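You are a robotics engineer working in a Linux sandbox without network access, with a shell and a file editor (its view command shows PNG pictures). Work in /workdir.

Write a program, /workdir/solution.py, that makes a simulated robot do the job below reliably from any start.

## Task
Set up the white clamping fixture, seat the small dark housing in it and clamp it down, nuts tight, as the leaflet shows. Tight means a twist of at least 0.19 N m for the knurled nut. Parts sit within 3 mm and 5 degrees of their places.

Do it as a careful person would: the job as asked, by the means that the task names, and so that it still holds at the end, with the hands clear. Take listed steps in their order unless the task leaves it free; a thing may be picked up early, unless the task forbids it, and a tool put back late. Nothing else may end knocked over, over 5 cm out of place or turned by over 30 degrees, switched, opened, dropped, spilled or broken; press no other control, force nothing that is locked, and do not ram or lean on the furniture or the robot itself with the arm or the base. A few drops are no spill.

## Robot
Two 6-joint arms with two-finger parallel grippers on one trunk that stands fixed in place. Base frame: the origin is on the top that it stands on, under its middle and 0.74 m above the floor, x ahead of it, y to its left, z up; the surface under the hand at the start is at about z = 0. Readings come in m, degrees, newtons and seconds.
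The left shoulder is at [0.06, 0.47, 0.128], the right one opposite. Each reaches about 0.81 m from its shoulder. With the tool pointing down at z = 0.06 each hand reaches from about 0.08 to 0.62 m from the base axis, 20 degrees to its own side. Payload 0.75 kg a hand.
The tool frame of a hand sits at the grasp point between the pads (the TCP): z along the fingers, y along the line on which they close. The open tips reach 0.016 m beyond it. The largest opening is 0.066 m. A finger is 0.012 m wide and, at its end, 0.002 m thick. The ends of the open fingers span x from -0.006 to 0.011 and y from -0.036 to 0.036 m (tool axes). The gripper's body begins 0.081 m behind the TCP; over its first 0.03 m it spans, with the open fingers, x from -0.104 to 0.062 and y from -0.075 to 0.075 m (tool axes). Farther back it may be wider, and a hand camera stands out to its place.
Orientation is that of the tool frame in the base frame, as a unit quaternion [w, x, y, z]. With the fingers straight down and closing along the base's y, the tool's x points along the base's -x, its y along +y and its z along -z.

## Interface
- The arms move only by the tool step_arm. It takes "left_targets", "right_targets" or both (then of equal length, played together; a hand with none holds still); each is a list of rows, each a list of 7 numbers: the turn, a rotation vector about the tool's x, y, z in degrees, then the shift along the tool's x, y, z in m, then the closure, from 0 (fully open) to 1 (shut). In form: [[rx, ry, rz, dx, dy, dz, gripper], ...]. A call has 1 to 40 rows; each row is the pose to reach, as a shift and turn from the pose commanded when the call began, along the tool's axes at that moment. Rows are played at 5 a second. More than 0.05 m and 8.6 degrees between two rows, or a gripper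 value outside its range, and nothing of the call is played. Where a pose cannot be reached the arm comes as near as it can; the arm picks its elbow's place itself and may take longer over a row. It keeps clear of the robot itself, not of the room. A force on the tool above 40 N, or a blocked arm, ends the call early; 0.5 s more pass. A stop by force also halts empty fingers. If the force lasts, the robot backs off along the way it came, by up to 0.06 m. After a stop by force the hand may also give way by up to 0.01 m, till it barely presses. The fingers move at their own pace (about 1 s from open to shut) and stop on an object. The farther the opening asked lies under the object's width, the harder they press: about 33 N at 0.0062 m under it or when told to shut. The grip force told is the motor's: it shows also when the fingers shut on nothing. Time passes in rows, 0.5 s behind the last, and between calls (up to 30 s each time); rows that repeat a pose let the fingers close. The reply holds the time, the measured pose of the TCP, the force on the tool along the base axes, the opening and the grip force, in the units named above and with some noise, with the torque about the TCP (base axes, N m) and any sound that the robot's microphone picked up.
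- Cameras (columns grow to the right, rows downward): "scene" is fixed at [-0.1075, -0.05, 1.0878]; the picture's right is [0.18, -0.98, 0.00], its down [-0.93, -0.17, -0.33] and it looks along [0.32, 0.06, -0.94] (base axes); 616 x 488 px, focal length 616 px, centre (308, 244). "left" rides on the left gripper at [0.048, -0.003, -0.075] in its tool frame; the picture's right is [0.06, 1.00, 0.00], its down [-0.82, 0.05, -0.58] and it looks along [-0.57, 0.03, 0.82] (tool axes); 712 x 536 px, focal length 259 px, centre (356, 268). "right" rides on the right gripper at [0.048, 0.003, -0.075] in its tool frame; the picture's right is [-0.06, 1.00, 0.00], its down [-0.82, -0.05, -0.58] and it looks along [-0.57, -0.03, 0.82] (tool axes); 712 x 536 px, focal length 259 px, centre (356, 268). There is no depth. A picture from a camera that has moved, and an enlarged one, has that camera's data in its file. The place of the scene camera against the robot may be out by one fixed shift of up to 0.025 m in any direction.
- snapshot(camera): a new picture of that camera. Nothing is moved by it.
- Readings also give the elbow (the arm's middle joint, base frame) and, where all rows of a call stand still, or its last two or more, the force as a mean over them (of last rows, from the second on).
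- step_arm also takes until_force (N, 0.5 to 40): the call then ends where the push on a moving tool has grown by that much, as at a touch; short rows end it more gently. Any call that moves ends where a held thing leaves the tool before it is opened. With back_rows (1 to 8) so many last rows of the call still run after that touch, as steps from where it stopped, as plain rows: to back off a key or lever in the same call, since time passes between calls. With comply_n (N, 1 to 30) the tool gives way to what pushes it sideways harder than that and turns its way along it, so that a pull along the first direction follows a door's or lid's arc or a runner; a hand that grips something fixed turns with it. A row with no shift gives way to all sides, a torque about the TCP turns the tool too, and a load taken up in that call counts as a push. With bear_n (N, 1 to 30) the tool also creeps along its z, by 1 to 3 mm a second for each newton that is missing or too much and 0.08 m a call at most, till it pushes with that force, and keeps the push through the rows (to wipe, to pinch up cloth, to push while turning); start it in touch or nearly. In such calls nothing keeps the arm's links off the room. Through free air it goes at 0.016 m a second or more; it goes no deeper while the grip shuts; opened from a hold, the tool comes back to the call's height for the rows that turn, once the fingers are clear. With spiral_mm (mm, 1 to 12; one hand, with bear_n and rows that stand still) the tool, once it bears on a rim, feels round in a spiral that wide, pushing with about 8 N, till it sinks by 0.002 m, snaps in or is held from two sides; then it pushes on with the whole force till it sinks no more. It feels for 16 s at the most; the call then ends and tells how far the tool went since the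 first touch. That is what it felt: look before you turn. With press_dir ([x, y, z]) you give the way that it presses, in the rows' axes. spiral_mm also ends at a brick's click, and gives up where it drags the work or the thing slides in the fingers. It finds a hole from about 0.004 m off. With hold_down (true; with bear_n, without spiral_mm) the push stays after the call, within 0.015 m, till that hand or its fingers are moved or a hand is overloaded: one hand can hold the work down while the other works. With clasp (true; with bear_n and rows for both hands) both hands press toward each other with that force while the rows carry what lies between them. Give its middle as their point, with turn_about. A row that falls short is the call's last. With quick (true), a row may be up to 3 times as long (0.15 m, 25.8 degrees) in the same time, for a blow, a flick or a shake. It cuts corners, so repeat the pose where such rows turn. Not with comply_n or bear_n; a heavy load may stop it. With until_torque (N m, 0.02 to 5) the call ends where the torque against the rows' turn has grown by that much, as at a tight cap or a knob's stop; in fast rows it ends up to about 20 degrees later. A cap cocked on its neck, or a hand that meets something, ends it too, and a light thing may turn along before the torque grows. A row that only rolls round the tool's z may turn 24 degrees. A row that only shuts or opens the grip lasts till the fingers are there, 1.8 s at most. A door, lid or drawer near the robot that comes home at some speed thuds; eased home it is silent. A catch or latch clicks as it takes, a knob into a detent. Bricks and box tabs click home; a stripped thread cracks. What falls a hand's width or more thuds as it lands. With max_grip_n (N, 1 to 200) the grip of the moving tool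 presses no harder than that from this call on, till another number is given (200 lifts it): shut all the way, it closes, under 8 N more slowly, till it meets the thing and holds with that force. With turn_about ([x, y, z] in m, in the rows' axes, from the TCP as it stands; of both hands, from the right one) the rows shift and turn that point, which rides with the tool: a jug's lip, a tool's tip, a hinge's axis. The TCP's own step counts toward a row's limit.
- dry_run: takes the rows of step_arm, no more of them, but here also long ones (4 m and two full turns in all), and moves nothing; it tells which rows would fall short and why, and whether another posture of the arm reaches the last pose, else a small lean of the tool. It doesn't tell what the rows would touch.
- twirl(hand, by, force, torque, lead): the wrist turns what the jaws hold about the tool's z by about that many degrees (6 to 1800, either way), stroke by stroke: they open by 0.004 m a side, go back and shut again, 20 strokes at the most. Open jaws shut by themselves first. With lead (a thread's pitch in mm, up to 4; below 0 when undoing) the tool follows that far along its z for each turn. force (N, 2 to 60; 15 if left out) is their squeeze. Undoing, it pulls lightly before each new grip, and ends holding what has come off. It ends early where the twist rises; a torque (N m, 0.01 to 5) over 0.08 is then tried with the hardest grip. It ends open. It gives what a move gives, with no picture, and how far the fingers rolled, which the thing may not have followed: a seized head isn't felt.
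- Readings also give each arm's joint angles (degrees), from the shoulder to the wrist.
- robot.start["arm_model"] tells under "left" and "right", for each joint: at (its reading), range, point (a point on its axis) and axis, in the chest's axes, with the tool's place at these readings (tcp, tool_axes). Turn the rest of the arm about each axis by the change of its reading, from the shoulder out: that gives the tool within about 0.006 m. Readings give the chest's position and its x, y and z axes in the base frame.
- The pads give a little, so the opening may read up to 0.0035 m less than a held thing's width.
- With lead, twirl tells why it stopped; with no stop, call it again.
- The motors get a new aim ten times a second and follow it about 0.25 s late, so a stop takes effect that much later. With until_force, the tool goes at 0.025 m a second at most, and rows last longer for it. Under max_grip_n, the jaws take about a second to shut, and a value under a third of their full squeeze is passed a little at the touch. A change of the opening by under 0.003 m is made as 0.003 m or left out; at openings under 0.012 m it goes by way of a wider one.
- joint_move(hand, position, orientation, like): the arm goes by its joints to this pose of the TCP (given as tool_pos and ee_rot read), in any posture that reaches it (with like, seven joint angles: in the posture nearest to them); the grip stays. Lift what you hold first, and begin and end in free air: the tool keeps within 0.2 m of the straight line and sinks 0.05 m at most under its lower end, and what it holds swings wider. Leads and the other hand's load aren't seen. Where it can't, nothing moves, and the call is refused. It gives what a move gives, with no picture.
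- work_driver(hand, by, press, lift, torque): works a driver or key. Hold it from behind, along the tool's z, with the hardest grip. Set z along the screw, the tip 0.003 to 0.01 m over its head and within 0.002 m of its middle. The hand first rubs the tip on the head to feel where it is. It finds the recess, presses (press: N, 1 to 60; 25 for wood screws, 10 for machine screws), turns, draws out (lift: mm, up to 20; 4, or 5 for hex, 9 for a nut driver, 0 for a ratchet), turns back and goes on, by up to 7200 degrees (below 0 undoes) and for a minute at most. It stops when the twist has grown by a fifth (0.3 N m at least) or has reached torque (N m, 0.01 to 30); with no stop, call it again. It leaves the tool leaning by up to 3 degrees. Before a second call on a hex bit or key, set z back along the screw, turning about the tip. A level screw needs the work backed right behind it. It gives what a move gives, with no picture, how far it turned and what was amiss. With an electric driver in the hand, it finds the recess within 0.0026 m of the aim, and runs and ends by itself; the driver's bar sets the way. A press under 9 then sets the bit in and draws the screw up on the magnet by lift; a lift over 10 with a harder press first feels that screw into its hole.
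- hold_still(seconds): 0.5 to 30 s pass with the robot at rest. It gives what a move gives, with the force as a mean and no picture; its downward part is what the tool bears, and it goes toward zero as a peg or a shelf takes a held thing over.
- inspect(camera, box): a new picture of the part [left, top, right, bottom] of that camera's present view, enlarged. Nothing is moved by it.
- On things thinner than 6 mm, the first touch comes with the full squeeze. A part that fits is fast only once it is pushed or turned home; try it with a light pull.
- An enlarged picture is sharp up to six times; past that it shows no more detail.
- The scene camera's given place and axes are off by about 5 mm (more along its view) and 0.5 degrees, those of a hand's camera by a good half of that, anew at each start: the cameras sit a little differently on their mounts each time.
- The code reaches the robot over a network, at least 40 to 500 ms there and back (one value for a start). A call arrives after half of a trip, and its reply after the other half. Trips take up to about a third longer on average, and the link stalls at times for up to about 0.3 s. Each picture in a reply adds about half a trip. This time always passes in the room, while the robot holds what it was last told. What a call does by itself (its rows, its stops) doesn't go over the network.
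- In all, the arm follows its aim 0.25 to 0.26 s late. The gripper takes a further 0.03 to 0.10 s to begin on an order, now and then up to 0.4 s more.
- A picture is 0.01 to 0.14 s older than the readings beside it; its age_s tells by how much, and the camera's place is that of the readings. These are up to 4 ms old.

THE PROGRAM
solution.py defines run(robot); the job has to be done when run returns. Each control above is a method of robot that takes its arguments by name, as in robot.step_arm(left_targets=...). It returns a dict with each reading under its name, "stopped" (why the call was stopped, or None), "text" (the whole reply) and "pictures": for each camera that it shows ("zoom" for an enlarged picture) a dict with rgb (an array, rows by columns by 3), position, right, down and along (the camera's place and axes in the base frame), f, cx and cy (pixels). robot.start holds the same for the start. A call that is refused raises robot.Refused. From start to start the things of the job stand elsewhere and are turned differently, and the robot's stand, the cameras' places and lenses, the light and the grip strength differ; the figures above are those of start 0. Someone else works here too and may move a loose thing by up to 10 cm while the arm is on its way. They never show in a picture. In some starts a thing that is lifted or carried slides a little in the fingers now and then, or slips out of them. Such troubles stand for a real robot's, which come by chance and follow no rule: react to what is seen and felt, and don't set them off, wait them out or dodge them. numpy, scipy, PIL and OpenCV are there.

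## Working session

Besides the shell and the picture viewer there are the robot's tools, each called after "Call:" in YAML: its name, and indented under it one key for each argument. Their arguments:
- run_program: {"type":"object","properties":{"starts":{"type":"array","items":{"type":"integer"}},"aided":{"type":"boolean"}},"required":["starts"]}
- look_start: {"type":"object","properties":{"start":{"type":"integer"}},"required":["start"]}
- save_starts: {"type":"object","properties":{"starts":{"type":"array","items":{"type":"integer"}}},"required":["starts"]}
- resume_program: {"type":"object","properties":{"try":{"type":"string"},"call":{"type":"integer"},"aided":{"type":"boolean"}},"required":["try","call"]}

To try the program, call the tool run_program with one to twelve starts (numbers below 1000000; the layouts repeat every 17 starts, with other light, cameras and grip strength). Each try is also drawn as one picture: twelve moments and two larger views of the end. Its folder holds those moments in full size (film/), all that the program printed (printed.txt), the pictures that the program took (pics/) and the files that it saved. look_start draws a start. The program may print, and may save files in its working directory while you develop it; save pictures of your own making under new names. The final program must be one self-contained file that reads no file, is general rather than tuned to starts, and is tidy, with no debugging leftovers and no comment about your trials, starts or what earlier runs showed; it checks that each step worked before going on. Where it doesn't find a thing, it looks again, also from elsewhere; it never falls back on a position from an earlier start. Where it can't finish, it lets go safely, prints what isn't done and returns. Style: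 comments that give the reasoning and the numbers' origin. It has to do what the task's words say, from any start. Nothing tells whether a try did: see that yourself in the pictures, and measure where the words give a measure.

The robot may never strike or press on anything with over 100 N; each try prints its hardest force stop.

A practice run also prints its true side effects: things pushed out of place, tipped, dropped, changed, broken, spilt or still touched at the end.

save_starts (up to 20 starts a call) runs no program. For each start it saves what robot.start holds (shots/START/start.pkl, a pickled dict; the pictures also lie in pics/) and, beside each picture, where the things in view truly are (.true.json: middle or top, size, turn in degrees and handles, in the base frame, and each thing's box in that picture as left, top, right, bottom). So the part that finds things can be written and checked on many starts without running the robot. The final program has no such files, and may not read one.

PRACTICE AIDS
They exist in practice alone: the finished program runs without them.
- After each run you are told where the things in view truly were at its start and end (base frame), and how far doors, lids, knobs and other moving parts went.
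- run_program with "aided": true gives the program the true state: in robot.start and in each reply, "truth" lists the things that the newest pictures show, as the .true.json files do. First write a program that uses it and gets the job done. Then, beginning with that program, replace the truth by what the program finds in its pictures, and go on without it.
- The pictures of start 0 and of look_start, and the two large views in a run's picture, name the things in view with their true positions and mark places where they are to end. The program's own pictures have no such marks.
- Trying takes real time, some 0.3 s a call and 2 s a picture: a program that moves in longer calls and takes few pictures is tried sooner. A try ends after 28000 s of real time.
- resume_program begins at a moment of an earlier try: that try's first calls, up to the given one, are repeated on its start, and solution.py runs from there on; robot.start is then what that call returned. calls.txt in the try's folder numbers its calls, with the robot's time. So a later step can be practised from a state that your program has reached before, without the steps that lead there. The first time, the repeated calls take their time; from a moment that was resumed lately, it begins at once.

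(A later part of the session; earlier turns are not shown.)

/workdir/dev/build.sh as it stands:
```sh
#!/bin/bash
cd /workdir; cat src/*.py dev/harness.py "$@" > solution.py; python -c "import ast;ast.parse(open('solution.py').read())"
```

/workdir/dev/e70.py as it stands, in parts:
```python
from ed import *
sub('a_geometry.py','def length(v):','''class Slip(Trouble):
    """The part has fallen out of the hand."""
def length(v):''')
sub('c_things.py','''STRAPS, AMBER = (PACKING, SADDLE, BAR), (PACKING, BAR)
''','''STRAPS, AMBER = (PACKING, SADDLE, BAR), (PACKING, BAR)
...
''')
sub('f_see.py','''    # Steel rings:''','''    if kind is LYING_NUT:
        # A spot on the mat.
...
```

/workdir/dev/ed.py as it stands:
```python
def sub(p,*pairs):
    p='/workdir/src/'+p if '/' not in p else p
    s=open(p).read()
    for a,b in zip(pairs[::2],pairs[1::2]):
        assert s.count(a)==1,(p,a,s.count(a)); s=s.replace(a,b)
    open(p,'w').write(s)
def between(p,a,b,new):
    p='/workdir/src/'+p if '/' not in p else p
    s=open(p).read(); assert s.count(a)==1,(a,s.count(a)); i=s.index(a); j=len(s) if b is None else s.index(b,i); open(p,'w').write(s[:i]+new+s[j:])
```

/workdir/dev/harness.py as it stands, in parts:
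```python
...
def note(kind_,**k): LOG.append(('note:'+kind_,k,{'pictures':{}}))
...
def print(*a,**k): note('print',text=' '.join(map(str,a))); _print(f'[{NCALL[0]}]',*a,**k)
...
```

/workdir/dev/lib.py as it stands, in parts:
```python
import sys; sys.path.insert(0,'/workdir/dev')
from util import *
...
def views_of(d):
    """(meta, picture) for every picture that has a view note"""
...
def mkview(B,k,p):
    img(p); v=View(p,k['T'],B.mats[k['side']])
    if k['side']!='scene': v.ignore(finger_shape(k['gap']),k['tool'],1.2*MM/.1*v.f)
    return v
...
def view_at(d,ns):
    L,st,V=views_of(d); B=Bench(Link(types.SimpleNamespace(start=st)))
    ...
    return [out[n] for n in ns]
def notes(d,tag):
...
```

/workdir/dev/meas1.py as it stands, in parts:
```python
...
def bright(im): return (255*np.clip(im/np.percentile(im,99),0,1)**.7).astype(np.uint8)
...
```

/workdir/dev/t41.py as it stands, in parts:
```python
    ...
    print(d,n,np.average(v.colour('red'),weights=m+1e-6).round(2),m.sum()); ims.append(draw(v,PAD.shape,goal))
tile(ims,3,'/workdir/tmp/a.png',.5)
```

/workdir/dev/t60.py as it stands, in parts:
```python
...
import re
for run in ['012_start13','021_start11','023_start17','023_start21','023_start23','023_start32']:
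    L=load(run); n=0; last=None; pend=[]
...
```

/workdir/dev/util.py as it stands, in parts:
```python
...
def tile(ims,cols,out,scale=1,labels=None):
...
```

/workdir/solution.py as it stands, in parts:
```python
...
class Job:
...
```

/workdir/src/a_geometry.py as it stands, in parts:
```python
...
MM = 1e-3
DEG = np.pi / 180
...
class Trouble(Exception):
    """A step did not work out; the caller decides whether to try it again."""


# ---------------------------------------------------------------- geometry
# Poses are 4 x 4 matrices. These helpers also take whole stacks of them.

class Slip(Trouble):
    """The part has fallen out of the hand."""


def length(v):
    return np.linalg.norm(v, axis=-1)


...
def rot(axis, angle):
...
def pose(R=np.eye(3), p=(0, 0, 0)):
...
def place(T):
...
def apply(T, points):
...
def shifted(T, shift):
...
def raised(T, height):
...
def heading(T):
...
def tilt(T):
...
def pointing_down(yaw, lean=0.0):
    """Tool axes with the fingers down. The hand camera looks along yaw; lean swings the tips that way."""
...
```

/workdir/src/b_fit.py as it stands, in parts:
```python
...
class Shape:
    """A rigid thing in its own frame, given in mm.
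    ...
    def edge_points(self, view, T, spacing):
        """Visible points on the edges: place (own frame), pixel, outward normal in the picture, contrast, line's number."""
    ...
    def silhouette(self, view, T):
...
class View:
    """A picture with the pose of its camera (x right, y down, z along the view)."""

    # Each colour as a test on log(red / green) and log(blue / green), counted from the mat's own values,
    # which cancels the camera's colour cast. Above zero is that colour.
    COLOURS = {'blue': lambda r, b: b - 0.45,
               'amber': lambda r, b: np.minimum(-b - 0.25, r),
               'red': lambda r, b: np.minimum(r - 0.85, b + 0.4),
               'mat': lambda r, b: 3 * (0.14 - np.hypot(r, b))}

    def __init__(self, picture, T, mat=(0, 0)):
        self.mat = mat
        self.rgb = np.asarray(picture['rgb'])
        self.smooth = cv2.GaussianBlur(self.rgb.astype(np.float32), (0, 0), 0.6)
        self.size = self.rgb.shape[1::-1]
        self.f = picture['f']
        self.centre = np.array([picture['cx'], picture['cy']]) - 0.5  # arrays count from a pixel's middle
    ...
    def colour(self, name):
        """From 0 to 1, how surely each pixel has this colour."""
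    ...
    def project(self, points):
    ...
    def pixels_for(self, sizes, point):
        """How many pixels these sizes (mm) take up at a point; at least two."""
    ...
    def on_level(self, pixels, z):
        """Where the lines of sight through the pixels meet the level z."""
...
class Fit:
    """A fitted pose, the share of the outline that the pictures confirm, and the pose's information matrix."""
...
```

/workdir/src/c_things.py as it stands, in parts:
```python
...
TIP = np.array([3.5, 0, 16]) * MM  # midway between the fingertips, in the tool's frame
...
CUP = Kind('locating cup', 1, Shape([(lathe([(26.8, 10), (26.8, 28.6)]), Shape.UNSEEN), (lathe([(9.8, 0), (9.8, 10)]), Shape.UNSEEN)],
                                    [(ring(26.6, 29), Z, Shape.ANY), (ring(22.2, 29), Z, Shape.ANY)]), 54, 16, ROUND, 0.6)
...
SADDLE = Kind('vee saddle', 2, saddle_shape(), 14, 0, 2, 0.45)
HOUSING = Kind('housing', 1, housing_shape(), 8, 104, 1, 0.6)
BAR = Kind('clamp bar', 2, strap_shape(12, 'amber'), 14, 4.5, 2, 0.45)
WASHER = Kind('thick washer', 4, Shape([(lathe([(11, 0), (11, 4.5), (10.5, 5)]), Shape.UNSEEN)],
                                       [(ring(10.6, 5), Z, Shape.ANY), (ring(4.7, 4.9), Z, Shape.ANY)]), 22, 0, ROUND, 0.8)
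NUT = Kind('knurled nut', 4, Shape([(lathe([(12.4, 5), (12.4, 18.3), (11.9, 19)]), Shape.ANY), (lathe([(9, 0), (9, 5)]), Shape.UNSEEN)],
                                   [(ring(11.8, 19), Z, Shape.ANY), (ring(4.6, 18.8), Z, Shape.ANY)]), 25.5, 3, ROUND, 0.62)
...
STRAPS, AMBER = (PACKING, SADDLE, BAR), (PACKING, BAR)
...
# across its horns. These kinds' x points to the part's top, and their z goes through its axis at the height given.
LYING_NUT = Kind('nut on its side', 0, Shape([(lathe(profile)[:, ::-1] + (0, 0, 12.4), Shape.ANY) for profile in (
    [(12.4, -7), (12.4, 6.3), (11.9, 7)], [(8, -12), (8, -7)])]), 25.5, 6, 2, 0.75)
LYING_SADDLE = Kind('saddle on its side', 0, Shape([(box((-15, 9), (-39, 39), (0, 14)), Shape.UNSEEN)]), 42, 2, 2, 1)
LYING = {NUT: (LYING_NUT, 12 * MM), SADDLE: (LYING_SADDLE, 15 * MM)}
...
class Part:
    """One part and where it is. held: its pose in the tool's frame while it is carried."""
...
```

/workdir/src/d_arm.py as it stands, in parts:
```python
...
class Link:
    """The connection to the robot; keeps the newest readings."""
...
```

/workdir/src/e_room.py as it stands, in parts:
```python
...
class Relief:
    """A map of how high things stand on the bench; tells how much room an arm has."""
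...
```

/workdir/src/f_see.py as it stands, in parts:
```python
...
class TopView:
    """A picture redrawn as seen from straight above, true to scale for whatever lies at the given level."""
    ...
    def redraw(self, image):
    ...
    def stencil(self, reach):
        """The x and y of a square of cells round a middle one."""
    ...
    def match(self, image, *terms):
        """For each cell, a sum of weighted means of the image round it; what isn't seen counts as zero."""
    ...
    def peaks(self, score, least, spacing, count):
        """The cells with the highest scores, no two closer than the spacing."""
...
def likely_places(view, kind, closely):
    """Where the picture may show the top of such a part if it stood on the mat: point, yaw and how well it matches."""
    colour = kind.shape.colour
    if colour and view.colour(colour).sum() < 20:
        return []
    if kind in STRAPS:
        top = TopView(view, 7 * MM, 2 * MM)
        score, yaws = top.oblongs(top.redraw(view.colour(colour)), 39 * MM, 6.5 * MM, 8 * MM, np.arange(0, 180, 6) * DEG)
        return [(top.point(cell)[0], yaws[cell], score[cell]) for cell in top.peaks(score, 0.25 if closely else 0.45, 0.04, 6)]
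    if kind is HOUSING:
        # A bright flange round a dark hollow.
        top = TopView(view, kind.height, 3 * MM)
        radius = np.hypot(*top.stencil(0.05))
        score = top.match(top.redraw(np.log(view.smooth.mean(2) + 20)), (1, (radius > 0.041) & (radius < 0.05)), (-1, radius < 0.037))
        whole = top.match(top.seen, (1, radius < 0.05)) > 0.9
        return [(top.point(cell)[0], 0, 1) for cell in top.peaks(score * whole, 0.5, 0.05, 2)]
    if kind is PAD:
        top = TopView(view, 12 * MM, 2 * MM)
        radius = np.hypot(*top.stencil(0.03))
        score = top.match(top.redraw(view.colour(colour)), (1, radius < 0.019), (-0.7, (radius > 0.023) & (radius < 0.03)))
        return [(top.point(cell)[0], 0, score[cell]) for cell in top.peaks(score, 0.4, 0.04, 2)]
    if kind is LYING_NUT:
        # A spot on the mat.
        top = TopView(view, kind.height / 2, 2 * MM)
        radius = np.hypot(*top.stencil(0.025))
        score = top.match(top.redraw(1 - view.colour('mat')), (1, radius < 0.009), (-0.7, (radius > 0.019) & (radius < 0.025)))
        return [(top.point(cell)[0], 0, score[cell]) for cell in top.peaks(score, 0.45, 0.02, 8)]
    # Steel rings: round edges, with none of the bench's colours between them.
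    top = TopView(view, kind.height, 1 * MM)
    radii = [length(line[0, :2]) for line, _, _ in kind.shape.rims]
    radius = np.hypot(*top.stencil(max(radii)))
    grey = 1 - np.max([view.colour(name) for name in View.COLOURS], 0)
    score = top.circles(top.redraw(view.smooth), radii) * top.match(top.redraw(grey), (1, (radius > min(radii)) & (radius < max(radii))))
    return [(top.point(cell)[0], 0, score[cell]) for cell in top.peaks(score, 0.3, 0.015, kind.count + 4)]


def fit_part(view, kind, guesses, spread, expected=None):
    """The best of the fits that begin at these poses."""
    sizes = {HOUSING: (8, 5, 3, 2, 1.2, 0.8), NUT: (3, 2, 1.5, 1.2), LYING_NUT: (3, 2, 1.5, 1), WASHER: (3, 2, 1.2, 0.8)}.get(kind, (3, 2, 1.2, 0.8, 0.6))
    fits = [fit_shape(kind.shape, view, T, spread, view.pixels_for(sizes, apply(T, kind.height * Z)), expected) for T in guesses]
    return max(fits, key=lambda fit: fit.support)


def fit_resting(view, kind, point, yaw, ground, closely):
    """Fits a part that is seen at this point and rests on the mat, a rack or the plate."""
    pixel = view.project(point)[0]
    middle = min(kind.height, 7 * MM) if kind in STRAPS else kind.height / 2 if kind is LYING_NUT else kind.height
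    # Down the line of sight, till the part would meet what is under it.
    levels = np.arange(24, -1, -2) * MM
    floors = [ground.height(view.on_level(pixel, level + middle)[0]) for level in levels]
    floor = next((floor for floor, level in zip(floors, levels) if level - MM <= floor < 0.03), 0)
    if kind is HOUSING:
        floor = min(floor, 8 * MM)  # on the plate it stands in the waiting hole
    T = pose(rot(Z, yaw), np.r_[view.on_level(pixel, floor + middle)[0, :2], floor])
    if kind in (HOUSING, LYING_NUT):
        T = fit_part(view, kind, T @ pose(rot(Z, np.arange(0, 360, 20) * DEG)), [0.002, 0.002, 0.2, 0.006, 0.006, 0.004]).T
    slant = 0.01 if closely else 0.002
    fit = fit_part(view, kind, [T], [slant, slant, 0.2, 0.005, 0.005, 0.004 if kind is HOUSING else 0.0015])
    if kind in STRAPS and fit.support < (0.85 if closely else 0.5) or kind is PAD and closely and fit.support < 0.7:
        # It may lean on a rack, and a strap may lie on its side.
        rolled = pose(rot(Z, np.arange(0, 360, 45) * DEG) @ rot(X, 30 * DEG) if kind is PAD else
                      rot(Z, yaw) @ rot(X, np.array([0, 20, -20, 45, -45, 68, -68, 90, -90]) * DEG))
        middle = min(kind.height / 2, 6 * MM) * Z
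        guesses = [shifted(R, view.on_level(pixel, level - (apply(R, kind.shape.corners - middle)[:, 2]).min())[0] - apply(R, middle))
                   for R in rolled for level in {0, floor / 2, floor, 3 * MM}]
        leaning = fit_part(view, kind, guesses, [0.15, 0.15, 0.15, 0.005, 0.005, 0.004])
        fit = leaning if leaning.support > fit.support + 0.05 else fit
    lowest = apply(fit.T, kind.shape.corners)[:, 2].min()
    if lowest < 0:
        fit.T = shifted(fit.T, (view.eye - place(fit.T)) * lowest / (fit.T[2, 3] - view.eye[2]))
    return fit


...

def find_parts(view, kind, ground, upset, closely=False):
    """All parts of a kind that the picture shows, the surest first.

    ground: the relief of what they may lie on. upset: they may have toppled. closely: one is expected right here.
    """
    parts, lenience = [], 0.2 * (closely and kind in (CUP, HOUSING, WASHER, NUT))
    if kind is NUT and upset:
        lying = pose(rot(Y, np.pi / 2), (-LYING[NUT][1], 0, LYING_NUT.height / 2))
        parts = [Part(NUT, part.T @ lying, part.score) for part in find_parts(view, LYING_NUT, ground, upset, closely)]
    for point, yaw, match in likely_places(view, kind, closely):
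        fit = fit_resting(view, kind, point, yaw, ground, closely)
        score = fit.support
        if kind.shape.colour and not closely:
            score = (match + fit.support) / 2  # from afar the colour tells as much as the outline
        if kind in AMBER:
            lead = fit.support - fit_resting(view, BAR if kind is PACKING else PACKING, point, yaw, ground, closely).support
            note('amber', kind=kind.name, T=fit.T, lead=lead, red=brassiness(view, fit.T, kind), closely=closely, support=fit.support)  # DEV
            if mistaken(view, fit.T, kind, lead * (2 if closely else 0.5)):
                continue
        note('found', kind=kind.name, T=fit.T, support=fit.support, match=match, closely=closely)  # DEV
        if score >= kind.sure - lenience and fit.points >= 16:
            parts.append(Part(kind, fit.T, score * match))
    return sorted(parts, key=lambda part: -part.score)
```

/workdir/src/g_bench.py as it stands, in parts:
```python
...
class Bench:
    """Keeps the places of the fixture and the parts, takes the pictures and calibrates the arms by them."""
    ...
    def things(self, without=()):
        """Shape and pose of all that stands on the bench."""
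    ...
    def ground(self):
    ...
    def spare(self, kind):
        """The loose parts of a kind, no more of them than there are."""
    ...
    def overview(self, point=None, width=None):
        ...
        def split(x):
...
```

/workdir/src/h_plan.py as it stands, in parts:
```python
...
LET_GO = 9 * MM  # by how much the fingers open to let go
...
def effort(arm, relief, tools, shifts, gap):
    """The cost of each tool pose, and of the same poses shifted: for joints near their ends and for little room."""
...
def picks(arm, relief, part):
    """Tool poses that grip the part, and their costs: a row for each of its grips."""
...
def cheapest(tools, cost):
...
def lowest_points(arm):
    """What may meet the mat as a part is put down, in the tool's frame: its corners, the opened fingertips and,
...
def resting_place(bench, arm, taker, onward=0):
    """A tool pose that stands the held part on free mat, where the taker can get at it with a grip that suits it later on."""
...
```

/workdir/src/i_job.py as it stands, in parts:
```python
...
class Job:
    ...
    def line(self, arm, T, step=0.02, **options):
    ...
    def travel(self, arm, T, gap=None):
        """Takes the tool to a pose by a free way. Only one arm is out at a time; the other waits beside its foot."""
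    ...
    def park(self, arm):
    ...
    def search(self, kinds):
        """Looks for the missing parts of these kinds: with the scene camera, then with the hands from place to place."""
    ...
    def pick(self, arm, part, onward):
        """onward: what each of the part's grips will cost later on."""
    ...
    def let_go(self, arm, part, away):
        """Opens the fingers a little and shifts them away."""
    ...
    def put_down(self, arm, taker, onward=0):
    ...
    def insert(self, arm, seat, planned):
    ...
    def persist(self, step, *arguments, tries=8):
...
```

```bash
cd /workdir/dev; cat > e71.py <<'EOF'
from ed import *
sub('a_geometry.py','''class Slip(Trouble):
    """The part has fallen out of the hand."""


def length''','def length','''whether to try it again."""
''','''whether to try it again."""


class Slip(Trouble):
    """The part has fallen out of the hand."""
''')
sub('b_fit.py',"""'mat': lambda r, b: 3 * (0.14 - np.hypot(r, b))}""","""'mat': lambda r, b: 3 * (0.14 - np.hypot(r, b)),
               'not mat': lambda r, b: 3 * (np.hypot(r, b) - 0.14)}""")
sub('c_things.py','''(0, 0, 12.4), Shape.ANY) for profile in (
    [(12.4, -7), (12.4, 6.3), (11.9, 7)], [(8, -12), (8, -7)])]), 25.5''','''(0, 0, 12.4), Shape.COLOUR) for profile in (
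    [(12.4, -7), (12.4, 6.3), (11.9, 7)], [(8, -12), (8, -7)])], colour='not mat'), 25.5''')
sub('f_see.py',"for name in View.COLOURS], 0)","for name in ('blue', 'amber', 'red', 'mat')], 0)","top.redraw(1 - view.colour('mat')), (1, radius < 0.009)","top.redraw(view.colour(colour)), (1, radius < 0.009)")
EOF
python e71.py
cat > t61.py <<'EOF'
import sys; sys.path.insert(0,'/workdir/dev')
from lib import *
L,st,V=views_of('023_start17'); B=Bench(Link(types.SimpleNamespace(start=st)))
F=[k for n,k in notes('023_start17','stock')][0]['fixture']; B.fixture=F; g=B.ground()
rec=[]
import lib
lib.note=lambda t,**k: rec.append(k) if t=='found' else None
ims=[]
for k,p in V:
    if 814<=p['n']<=830 or p['n'] in (885,901,951,967) or p['n']<45 and p['n']>30:
        v=mkview(B,k,p); rec.clear(); t=time.time()
        find_parts(v,LYING_NUT,g,True)
        print(p['n'],k['side'],f'{time.time()-t:.1f}s',' | '.join(f"{np.round(place(r['T'])/MM).astype(int)} y{heading(r['T'])/DEG:.0f} s{r['support']:.2f} m{r['match']:.2f}" for r in rec if r['support']>0.6))
        for r in rec:
            if r['support']>0.6 and len(ims)<24:
                px,d=v.project(place(r['T'])+0.012*Z); h=int(0.025*v.f/d[0]); s=200/(2*h)
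                c=cv2.resize(cv2.getRectSubPix(np.hstack([v.rgb]),(2*h,2*h),tuple(map(float,px[0]))),(200,200),interpolation=cv2.INTER_CUBIC)
                for u in LYING_NUT.shape.edge_points(v,r['T'],1)[1]: cv2.circle(c,tuple(np.round((u-px[0])*s+100).astype(int)),1,(255,0,0),-1)
                ims.append(c)
tile(ims,8,'/workdir/tmp/a.png',1.0,list(range(len(ims))))
EOF
python t61.py
```

```text
32 right 1.1s [ 177 -293    0] y-141 s0.62 m0.96 | [ 172 -375    0] y75 s0.78 m0.89 | [ 426 -308    0] y-141 s0.63 m0.89
34 scene 1.2s 
35 scene 1.2s 
36 scene 1.2s 
37 scene 1.2s 
38 scene 1.2s [ 177 -292    0] y-162 s0.66 m0.98
39 scene 1.2s 
40 scene 1.2s 
41 scene 1.2s 
43 left 1.2s [81 24  0] y80 s0.79 m0.90 | [ 648 -354    0] y180 s0.85 m0.89
814 scene 1.1s [144  60   0] y-99 s0.94 m0.95
815 scene 1.1s [144  61   0] y-83 s0.72 m0.93
816 scene 1.1s [144  61   0] y-86 s0.80 m0.91
817 scene 1.2s 
818 scene 1.2s 
819 scene 1.2s 
820 scene 1.2s [145  61   0] y-95 s0.65 m0.91
821 scene 1.2s 
823 left 1.1s [ 294 -560    3] y41 s0.69 m0.78
825 left 1.1s [ 204 -607    1] y140 s0.62 m0.82
827 left 1.2s 
830 right 1.1s [143  59   0] y-78 s0.94 m0.98
885 left 1.2s 
901 left 1.1s 
951 left 1.1s 
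967 left 1.1s [ 202 -606    2] y139 s0.62 m0.80 | [ 512 -173    1] y84 s0.70 m0.78 | [ 291 -554    2] y61 s0.73 m0.76
```

View /workdir/tmp/a.png

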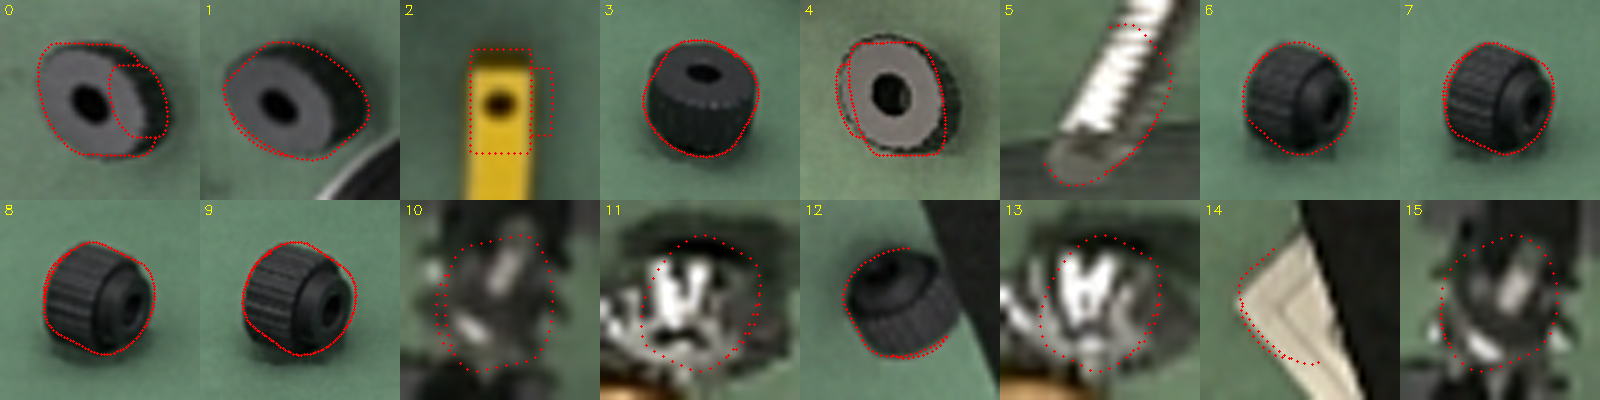

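```bash
cd /workdir/dev; cat > e72.py <<'EOF'
from ed import *
sub('b_fit.py',"""'mat': lambda r, b: 3 * (0.14 - np.hypot(r, b)),
               'not mat': lambda r, b: 3 * (np.hypot(r, b) - 0.14)}""","""'mat': lambda r, b: 3 * (0.14 - np.hypot(r, b))}""")
sub('c_things.py','''(0, 0, 12.4), Shape.COLOUR) for profile in (
    [(12.4, -7), (12.4, 6.3), (11.9, 7)], [(8, -12), (8, -7)])], colour='not mat'), 25.5, 6, 2, 0.75)''','''(0, 0, 12.5), Shape.UNSEEN) for profile in (
    [(12.5, -7), (12.5, 7)], [(8, -12), (8, -7)])]), 25.5, 6, 2, 0.83)''')
sub('f_see.py',"for name in ('blue', 'amber', 'red', 'mat')], 0)","for name in View.COLOURS], 0)",
'''    middle = min(kind.height, 7 * MM) if kind in STRAPS else kind.height / 2 if kind is LYING_NUT else kind.height
''','''    middle = min(kind.height, 7 * MM) if kind in STRAPS else kind.height
''','''    if kind in (HOUSING, LYING_NUT):
        T = fit_part(''','''    if kind is HOUSING:
        T = fit_part(''','''LYING_NUT: (3, 2, 1.5, 1), ''','')
between('f_see.py','''    if kind is LYING_NUT:
        # A spot''','''    # Steel rings''','')
between('f_see.py','def find_parts(','''    for point, yaw, match in likely''','''def find_lying_nuts(view):
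    """Nuts that lie on their sides on the mat. The knurl has edges all over, so the silhouette has to tell their poses."""
    spot, level = 1 - view.colour('mat'), LYING_NUT.height / 2
    top, parts = TopView(view, level, 2 * MM), []
    radius = np.hypot(*top.stencil(0.025))
    score = top.match(top.redraw(spot), (1, radius < 0.009), (-0.7, (radius > 0.019) & (radius < 0.025)))
    for cell in top.peaks(score, 0.6, 0.02, 6):
        point = top.point(cell)[0]
        reach = np.zeros_like(view.blind)
        cv2.circle(reach, tuple(map(int, view.project(point)[0][0])), int(view.pixels_for([19], point)[0]), 1, -1)
        rows, columns = np.nonzero(reach)
        seen, fits = spot[rows, columns] * (1 - view.blind[rows, columns]), []
        for T in pose(rot(Z, np.arange(0, 360, 6) * DEG), point - level * Z):
            for _ in range(3):
                drawn = LYING_NUT.shape.silhouette(view, T)[rows, columns]
                fits.append(Fit(T, np.minimum(seen, drawn).sum() / np.maximum(seen, drawn).sum()))
                middles = view.on_level([np.average(np.c_[columns, rows], 0, weights + 1e-9) for weights in (seen, drawn)], level)
                T = shifted(T, middles[0] - middles[1])
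        fit = max(fits, key=lambda fit: fit.support)
        note('found', kind='lying nut', T=fit.T, support=fit.support, match=score[cell], closely=0)  # DEV
        if fit.support > LYING_NUT.sure:
            # Any sure find of an upright part in the same place scores higher.
            parts.append(Part(NUT, fit.T @ pose(rot(Y, np.pi / 2), (-LYING[NUT][1], 0, level)), 0.15 * fit.support))
    return parts


def find_parts(view, kind, ground, upset, closely=False):
    """All parts of a kind that the picture shows, the surest first.

    ground: the relief of what they may lie on. upset: they may have toppled. closely: one is expected right here.
    """
    parts = find_lying_nuts(view) if kind is NUT and upset else []
    lenience = 0.2 * (closely and kind in (CUP, HOUSING, WASHER, NUT) and not parts)
''')
EOF
python e72.py; sed -i "s/find_parts(v,LYING_NUT,g,True)/find_lying_nuts(v)/; s/for u in LYING_NUT.shape.edge_points(v,r\['T'\],1)\[1\]: cv2.circle(c,tuple(np.round((u-px\[0\])\*s+100).astype(int)),1,(255,0,0),-1)/for u in v.project(apply(r['T'],LYING_NUT.shape.corners))[0]: cv2.circle(c,tuple(np.round((u-px[0])*s+100).astype(int)),1,(255,0,0),-1)/; s/>0.6/>0.72/g" t61.py; python t61.py
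```

```text
32 right 0.5s [ 178 -294    0] y-6 s0.80 m0.96 | [ 171 -379    0] y-48 s0.77 m0.89 | [ 426 -310    0] y-138 s0.82 m0.89 | [ 459 -351    0] y-132 s0.87 m0.89 | [410 -62   0] y-84 s0.81 m0.87 | [ 195 -409    0] y-84 s0.93 m0.81
34 scene 0.5s [  95 -157    0] y126 s0.81 m0.89
35 scene 0.5s [  96 -156    0] y126 s0.76 m0.88
36 scene 0.6s [  96 -157    0] y126 s0.78 m0.89
37 scene 0.5s [184 183   0] y72 s0.73 m0.86 | [184 231   0] y12 s0.89 m0.79 | [188 608   0] y36 s0.74 m0.78 | [79 29  0] y180 s0.77 m0.76
38 scene 0.5s [  96 -157    0] y126 s0.78 m0.89 | [ 136 -135    0] y-54 s0.80 m0.88
39 scene 0.6s [  95 -157    0] y126 s0.80 m0.88 | [ 137 -134    0] y-48 s0.84 m0.88
40 scene 0.6s 
41 scene 0.6s [281 -43   0] y18 s0.73 m0.94 | [184 183   0] y78 s0.72 m0.86 | [ 98 131   0] y84 s0.76 m0.80
43 left 0.5s [131   9   0] y12 s0.73 m0.97 | [183 231   0] y-168 s0.76 m0.90 | [81 24  0] y30 s0.81 m0.90 | [ 84 261   0] y6 s0.83 m0.89 | [ 649 -353    0] y-132 s0.87 m0.89
814 scene 0.4s [  18 -381    0] y0 s0.93 m0.81 | [210 417   0] y60 s0.76 m0.80 | [201 400   0] y60 s0.75 m0.76 | [219 435   0] y72 s0.75 m0.76
815 scene 0.5s [146  62   0] y-36 s0.75 m0.93 | [  18 -381    0] y-6 s0.93 m0.81 | [221 523   0] y-162 s0.88 m0.75
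816 scene 0.5s [145  61   0] y-42 s0.76 m0.91 | [513 159   0] y66 s0.83 m0.79 | [288 -45   0] y-168 s0.83 m0.79 | [187 607   0] y60 s0.77 m0.79 | [371  31   0] y78 s0.80 m0.78
817 scene 0.5s [143  64   0] y132 s0.77 m0.91 | [187 608   0] y54 s0.74 m0.78 | [39 -6  0] y102 s0.85 m0.74 | [-16  46   0] y-78 s0.83 m0.70
818 scene 0.5s [  19 -381    0] y0 s0.86 m0.80 | [ 145 -498    0] y-18 s0.80 m0.72 | [ 655 -186    0] y0 s0.73 m0.72 | [290  62   0] y78 s0.88 m0.70
819 scene 0.5s [ 244 -409    0] y-126 s0.89 m0.73 | [ 655 -186    0] y174 s0.73 m0.72 | [291  62   0] y84 s0.86 m0.71
820 scene 0.5s [146  63   0] y-30 s0.74 m0.91 | [ 96 117   0] y84 s0.84 m0.86 | [39 -6  0] y96 s0.86 m0.74 | [25  8  0] y102 s0.83 m0.71
821 scene 0.4s [281 -44   0] y18 s0.73 m0.94 | [ 98 131   0] y84 s0.76 m0.80 | [513 165   0] y-96 s0.83 m0.79 | [370  34   0] y78 s0.84 m0.78 | [120 389   0] y48 s0.73 m0.78
823 left 0.3s [143  60   0] y114 s0.79 m0.98 | [-113 -138    0] y-102 s0.84 m0.88 | [ 202 -614    0] y42 s0.84 m0.80 | [517 166   0] y60 s0.89 m0.78 | [ 291 -554    0] y156 s0.74 m0.78
825 left 0.3s [ 200 -618    0] y-132 s0.85 m0.81 | [-110 -102    0] y18 s0.97 m0.81 | [517 202   0] y60 s0.89 m0.78 | [ 603 -627    0] y-108 s0.79 m0.75
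827 left 0.3s [258 -96   0] y24 s0.83 m0.79 | [ 93 548   0] y54 s0.97 m0.78 | [ 296 -202    0] y-12 s0.95 m0.77 | [647   8   0] y168 s0.92 m0.75 | [646 245   0] y6 s0.85 m0.74
830 right 0.2s [648 321   0] y48 s0.86 m0.85 | [ 644 -110    0] y54 s0.96 m0.81 | [374  38   0] y66 s0.79 m0.79 | [514 180   0] y-60 s0.81 m0.79 | [-110   -2    0] y120 s0.77 m0.77
885 left 0.3s [259 -96   0] y24 s0.83 m0.79 | [ 96 547   0] y48 s0.96 m0.78 | [ 298 -203    0] y-18 s0.97 m0.77 | [647   8   0] y174 s0.90 m0.75 | [299  64   0] y-6 s0.89 m0.74
901 left 0.2s [ 638 -627    0] y150 s0.72 m0.87 | [ 199 -619    0] y114 s0.83 m0.83 | [-110 -100    0] y18 s0.96 m0.80 | [ 296 -612    0] y72 s0.73 m0.80 | [-111    2    0] y-120 s0.78 m0.79
951 left 0.3s [ 258 -101    0] y30 s0.81 m0.80 | [ 92 549   0] y48 s0.97 m0.79 | [ 291 -200    0] y-18 s0.95 m0.77 | [649 246   0] y6 s0.84 m0.74 | [298  63   0] y-12 s0.90 m0.74
967 left 0.4s [ 642 -627    0] y150 s0.75 m0.87 | [-110 -102    0] y12 s0.96 m0.81 | [ 198 -617    0] y120 s0.84 m0.80 | [517 204   0] y60 s0.89 m0.78
```

View /workdir/tmp/a.png

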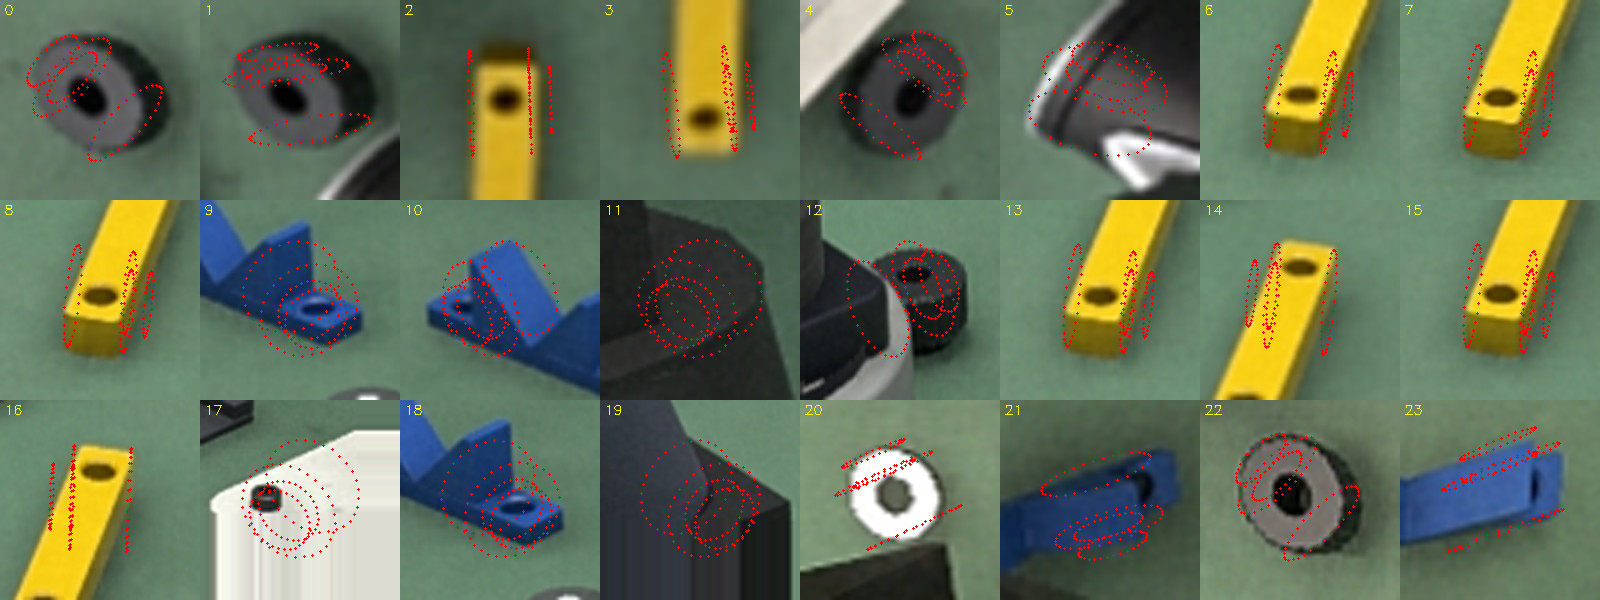

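```bash
cd /workdir/dev; python - <<'EOF'
from lib import *
ims=[]
for v,k,tr in view_at('023_start17',[814,817,823,825,827,885]):
    P=np.array([0.143,0.06,0.012]); p=v.project(P)[0][0]; h=int(0.028*v.f/v.project(P)[1][0])
    g=v.smooth[...,1]; gm=np.median(g[v.colour('mat')>0.5])
    sil=LYING_NUT.shape.silhouette(v,pose(rot(Z,108*DEG),P*[1,1,0]))
    for im in (v.rgb,np.dstack([255*(1-v.colour('mat'))]*3).astype(np.uint8),np.dstack([np.clip(g/gm*128,0,255)]*3).astype(np.uint8),np.dstack([255*sil]*3)):
        c=cv2.getRectSubPix(np.ascontiguousarray(im),(2*h,2*h),(float(p[0]),float(p[1]))); ims.append(cv2.resize(c,(190,190),interpolation=cv2.INTER_NEAREST))
tile(ims,8,'/workdir/tmp/a.png',1.0,list(range(24)))
EOF
```

```text
(no output)
```

View /workdir/tmp/a.png

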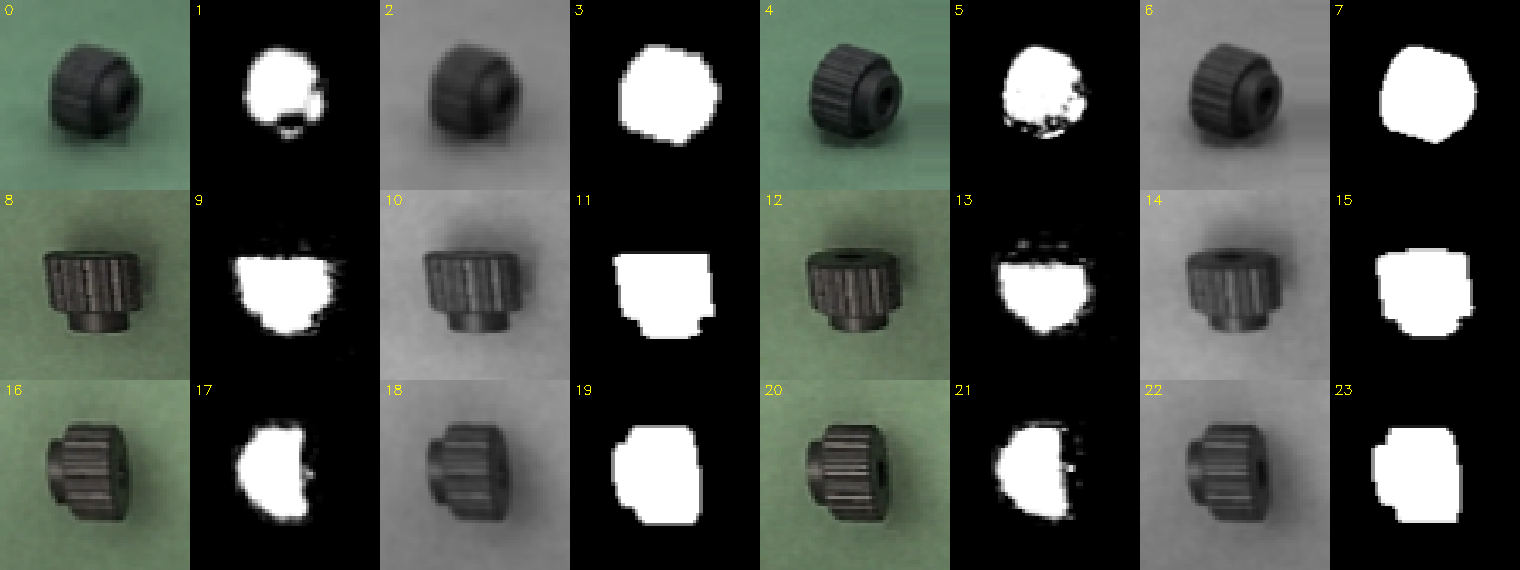

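```bash
cd /workdir/dev; cat > e73.py <<'EOF'
from ed import *
between('f_see.py','def find_lying_nuts(','''        for T in pose(rot(Z, np.arange(0, 360, 6)''','''def find_lying_nuts(view):
    """Nuts that lie on their sides: dark spots on the mat. The knurl has edges all over, so the silhouette has to tell their poses."""
    green, level = view.smooth[..., 1], LYING_NUT.height / 2
    grey = 1 - np.max([view.colour(name) for name in View.COLOURS], 0)
    top, parts = TopView(view, level, 2 * MM), []
    radius = np.hypot(*top.stencil(0.025))
    spots = top.redraw(grey * (green < np.average(green, weights=view.colour('mat') + 1e-9)))
    score = top.match(spots, (1, radius < 0.009), (-1, (radius > 0.019) & (radius < 0.025)))
    for cell in top.peaks(score, 0.65, 0.02, 6):
        point = top.point(cell)[0]
        reach = np.zeros_like(view.blind)
        cv2.circle(reach, tuple(map(int, view.project(point)[0][0])), int(view.pixels_for([22], point)[0]), 1, -1)
        rows, columns = near = np.nonzero(reach)
        # Its sides mirror the mat's colour, but are half as bright; its shadow is three quarters as bright.
        shade = green[near] / np.percentile(green[near], 70)
        seen, fits = np.maximum(np.clip((0.72 - shade) / 0.1, 0, 1), grey[near] * (shade < 0.9)) * (1 - view.blind[near]), []
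''')
sub('f_see.py','silhouette(view, T)[rows, columns]','silhouette(view, T)[near]')
EOF
python e73.py; python t61.py
```

```text
32 right 0.5s [408 -61   0] y48 s0.89 m0.98 | [ 179 -292    0] y-132 s0.94 m0.96 | [ 312 -174    0] y-48 s0.79 m0.93 | [ 173 -374    0] y36 s0.95 m0.91 | [501 -44   0] y36 s0.78 m0.76
34 scene 0.5s [ 175 -294    0] y42 s0.92 m0.97
35 scene 0.5s [ 175 -294    0] y30 s0.92 m0.97 | [422 -64   0] y90 s0.80 m0.80
36 scene 0.6s 
37 scene 0.4s 
38 scene 0.5s [ 175 -294    0] y30 s0.92 m0.97 | [423 -65   0] y78 s0.81 m0.79
39 scene 0.6s [ 175 -294    0] y36 s0.92 m0.97 | [423 -64   0] y90 s0.80 m0.81
40 scene 0.6s [423 -65   0] y-102 s0.82 m0.80 | [ 95 114   0] y84 s0.78 m0.80
41 scene 0.6s [ 99 132   0] y84 s0.73 m0.72 | [371  37   0] y84 s0.75 m0.70
43 left 0.5s [408 -63   0] y-138 s0.73 m0.95
814 scene 0.5s [141  58   0] y48 s0.94 m0.92 | [  20 -381    0] y-6 s0.83 m0.73 | [371  18   0] y48 s0.79 m0.71
815 scene 0.5s [141  57   0] y54 s0.93 m0.90 | [  20 -381    0] y0 s0.82 m0.72
816 scene 0.4s [141  57   0] y54 s0.92 m0.87 | [370  31   0] y72 s0.74 m0.69
817 scene 0.3s [141  57   0] y54 s0.91 m0.87
818 scene 0.5s [  20 -381    0] y0 s0.83 m0.72 | [370  17   0] y78 s0.80 m0.69 | [536  80   0] y18 s0.73 m0.65
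819 scene 0.5s [370  17   0] y-96 s0.77 m0.68
820 scene 0.6s [141  57   0] y48 s0.91 m0.88 | [ 95 113   0] y84 s0.78 m0.80 | [370  16   0] y84 s0.80 m0.69
821 scene 0.5s [ 99 132   0] y84 s0.73 m0.72 | [370  36   0] y84 s0.76 m0.70 | [145  66   0] y144 s0.76 m0.70
823 left 0.6s [144  61   0] y108 s0.87 m0.95
825 left 0.5s [144  62   0] y114 s0.85 m0.97 | [-112  -97    0] y24 s0.85 m0.73 | [ 291 -618    0] y78 s0.74 m0.72
827 left 0.5s [142  61   0] y108 s0.92 m0.98
830 right 0.5s [144  59   0] y-168 s0.90 m0.98 | [417 -85   0] y-66 s0.75 m0.79
885 left 0.5s [142  61   0] y114 s0.91 m0.98 | [580 184   0] y18 s0.72 m0.75
901 left 0.5s [143  62   0] y108 s0.86 m0.98
951 left 0.4s [142  61   0] y108 s0.94 m0.97
967 left 0.5s [144  62   0] y114 s0.85 m0.97 | [-111  -98    0] y30 s0.82 m0.72
```

View /workdir/tmp/a.png

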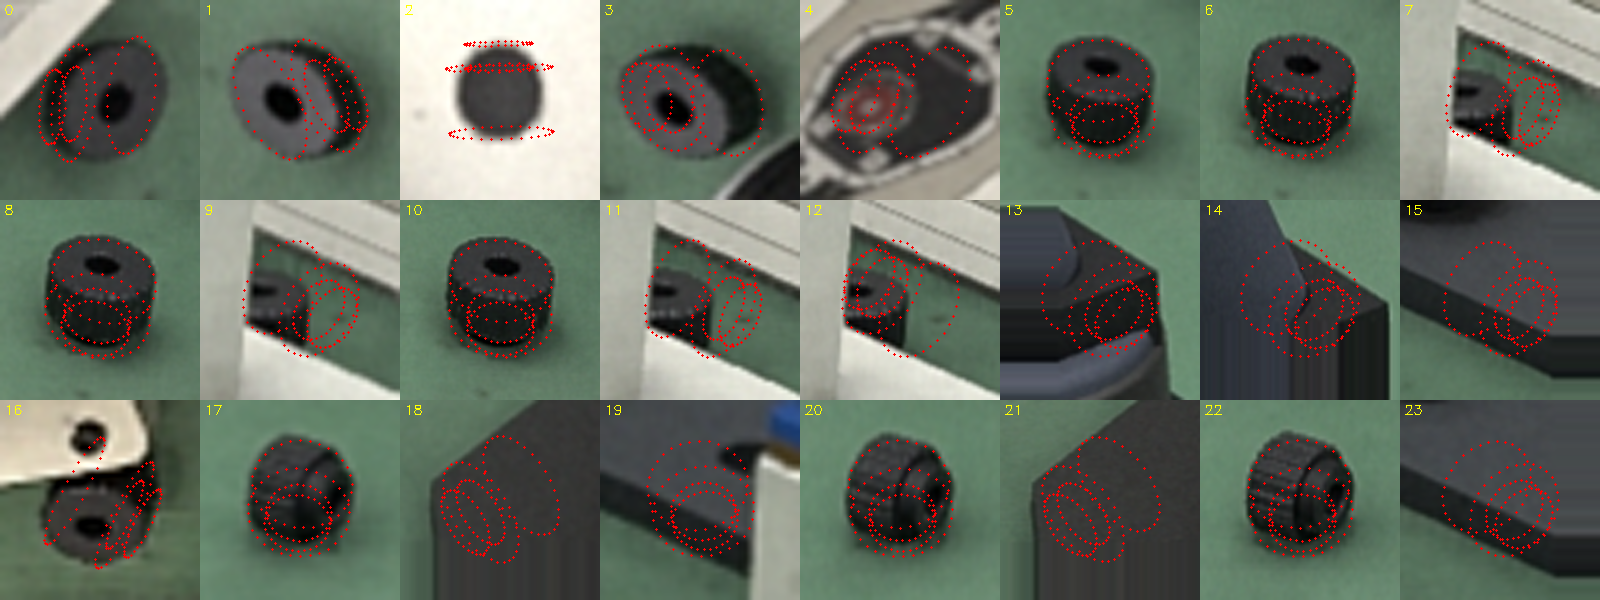

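```bash
cd /workdir/dev; python - <<'EOF'
from ed import *
sub('f_see.py','top.peaks(score, 0.65, 0.02, 6)','top.peaks(score, 0.76, 0.02, 6)')
sub('c_things.py','25.5, 6, 2, 0.83)','25.5, 6, 2, 0.8)')
EOF
cat > x20.py <<'EOF'


def truth_of(job,kind,near):
    job.bench.overview()
    ts=[t for t in job.link.state.get('truth',[]) if kind.name.split()[-1] in t['name']]
    ts=[t for t in ts if length((np.array(t['centre'])-near)[:2])<0.12]
    return [(t['centre'],t['yaw'],t['tilt']) for t in sorted(ts,key=lambda t:length((np.array(t['centre'])-near)[:2]))[:1]]
def best_pick(job,parts):
    b=job.bench
    return min(((picks(arm,Relief(b.things(without=[p])),p)[1].min(),i,j) for i,arm in enumerate(b.arms) for j,p in enumerate(parts)))
def topple(job,kind):
    b=job.bench; parts=b.spare(kind); c,i,j=best_pick(job,parts); arm,part=b.arms[i],parts[j]
    job.pick(arm,part,np.zeros(19))
    spot=place(resting_place(b,arm,arm)@part.held)*(1,1,0)
    r=75 if kind is NUT else 62
    tools=pose(rot(Z,np.arange(0,360,15)*DEG))@pose(pointing_down(0)@rot(X,np.array([r,-r])*DEG))[:,None]
    tools=shifted(tools,spot-apply(tools,TIP)); tools=raised(tools,-apply(tools,lowest_points(arm))[...,2].min(-1)+0.002)
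    T,c=cheapest(tools,effort(arm,Relief(b.things()),tools,(0,0.03*Z,-0.03*tools[...,:3,2]),arm.gap+LET_GO))
    if not np.isfinite(c):
        print('cannot topple'); job.put_down(arm,arm); return None
    job.travel(arm,raised(T,0.02)); job.line(arm,T); job.let_go(arm,part,-0.03*T[:3,2]); b.loose.remove(part)
    b.upset=True; job.lost_near=spot
    return spot
def right_it(job,kind,spot):
    b=job.bench
    job.search([kind]); print(kind.name,'truth',truth_of(job,kind,spot))
    parts=sorted(b.spare(kind),key=lambda p:length(place(p.T)-spot))[:1]
    print('  found',[(np.round(place(p.T),3),round(tilt(p.T)/DEG),round(p.score,2)) for p in parts])
    if not parts or length(place(parts[0].T)-spot)>0.12: return
    c,i,j=best_pick(job,parts); arm,part=b.arms[i],parts[j]
    job.pick(arm,part,np.zeros(19)); job.put_down(arm,arm); job.park(arm)
    print('  after',truth_of(job,kind,place(part.T)))
def _run(robot):
    job=Job(robot); job.persist(job.get_ready)
    for kind in (NUT,SADDLE,BAR):
        try:
            spot=topple(job,kind)
            if spot is not None: job.persist(right_it,job,kind,spot,tries=2)
        except Trouble as t:
            print('failed',kind.name,t); job.persist(job.recover,tries=2)
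EOF
./build.sh dev/x20.py; grep -n "truth" ../src/*.py | cut -c1-80; timeout 500 python p1.py 0 9 12 14 2>&1 | tail -40 | cut -c1-220
```

```text
../src/i_job.py:407:            note('step', angle=(spin - start) / DEG, spin=(a
0 [ 0.32  -0.162] 27 cup:l3.3/inf s0/0R[0.21 0.06]0.9 pad:l3.1/inf s0/0R[0.21 0.06]0.8 piece:r0.6/0.3 s3/3 piece:r2.7/4.0 s8/8R[ 0.49 -0.26]0.3 saddle:l2.9/inf s0/0R[0.22 0.07]0.5 saddle:l4.6/inf s17/17R[0.22 0.07]0.5 ho
9 [ 0.37  -0.162] 31 cup:r2.5/1.5 s18/18 pad:l3.1/inf s0/0R[0.22 0.01]0.7 piece:r0.4/0.3 s0/0 piece:r0.8/4.0 s8/8R[0.27 0.04]0.4 saddle:r2.4/inf s7/7R[0.26 0.02]0.3 saddle:r3.8/0.3 s0/0 housing:r0.5/0.3 s8/8 bar:r0.2/0.1
12 [ 0.37  -0.062] 17 cup:l1.9/1.8 s9/9 pad:l1.2/1.0 s13/13 piece:l1.7/1.4 s13/13 piece:l3.0/inf s0/0R[0.24 0.08]0.5 saddle:l1.4/1.2 s9/9 saddle:r1.7/4.3 s11/11R[ 0.22 -0.08]0.4 housing:r0.4/0.4 s8/8 bar:r3.2/2.6 s24/24 
14 [ 0.37  -0.062] 19 cup:l1.9/1.8 s9/9 pad:l1.2/1.0 s13/13 piece:l1.6/1.4 s13/13 piece:l2.9/inf s0/0R[0.23 0.03]0.4 saddle:l1.5/1.2 s9/9 saddle:l3.3/inf s9/9R[0.24 0.07]0.4 housing:r0.4/0.3 s8/8 bar:r3.5/inf s3/3R[0.24 
```

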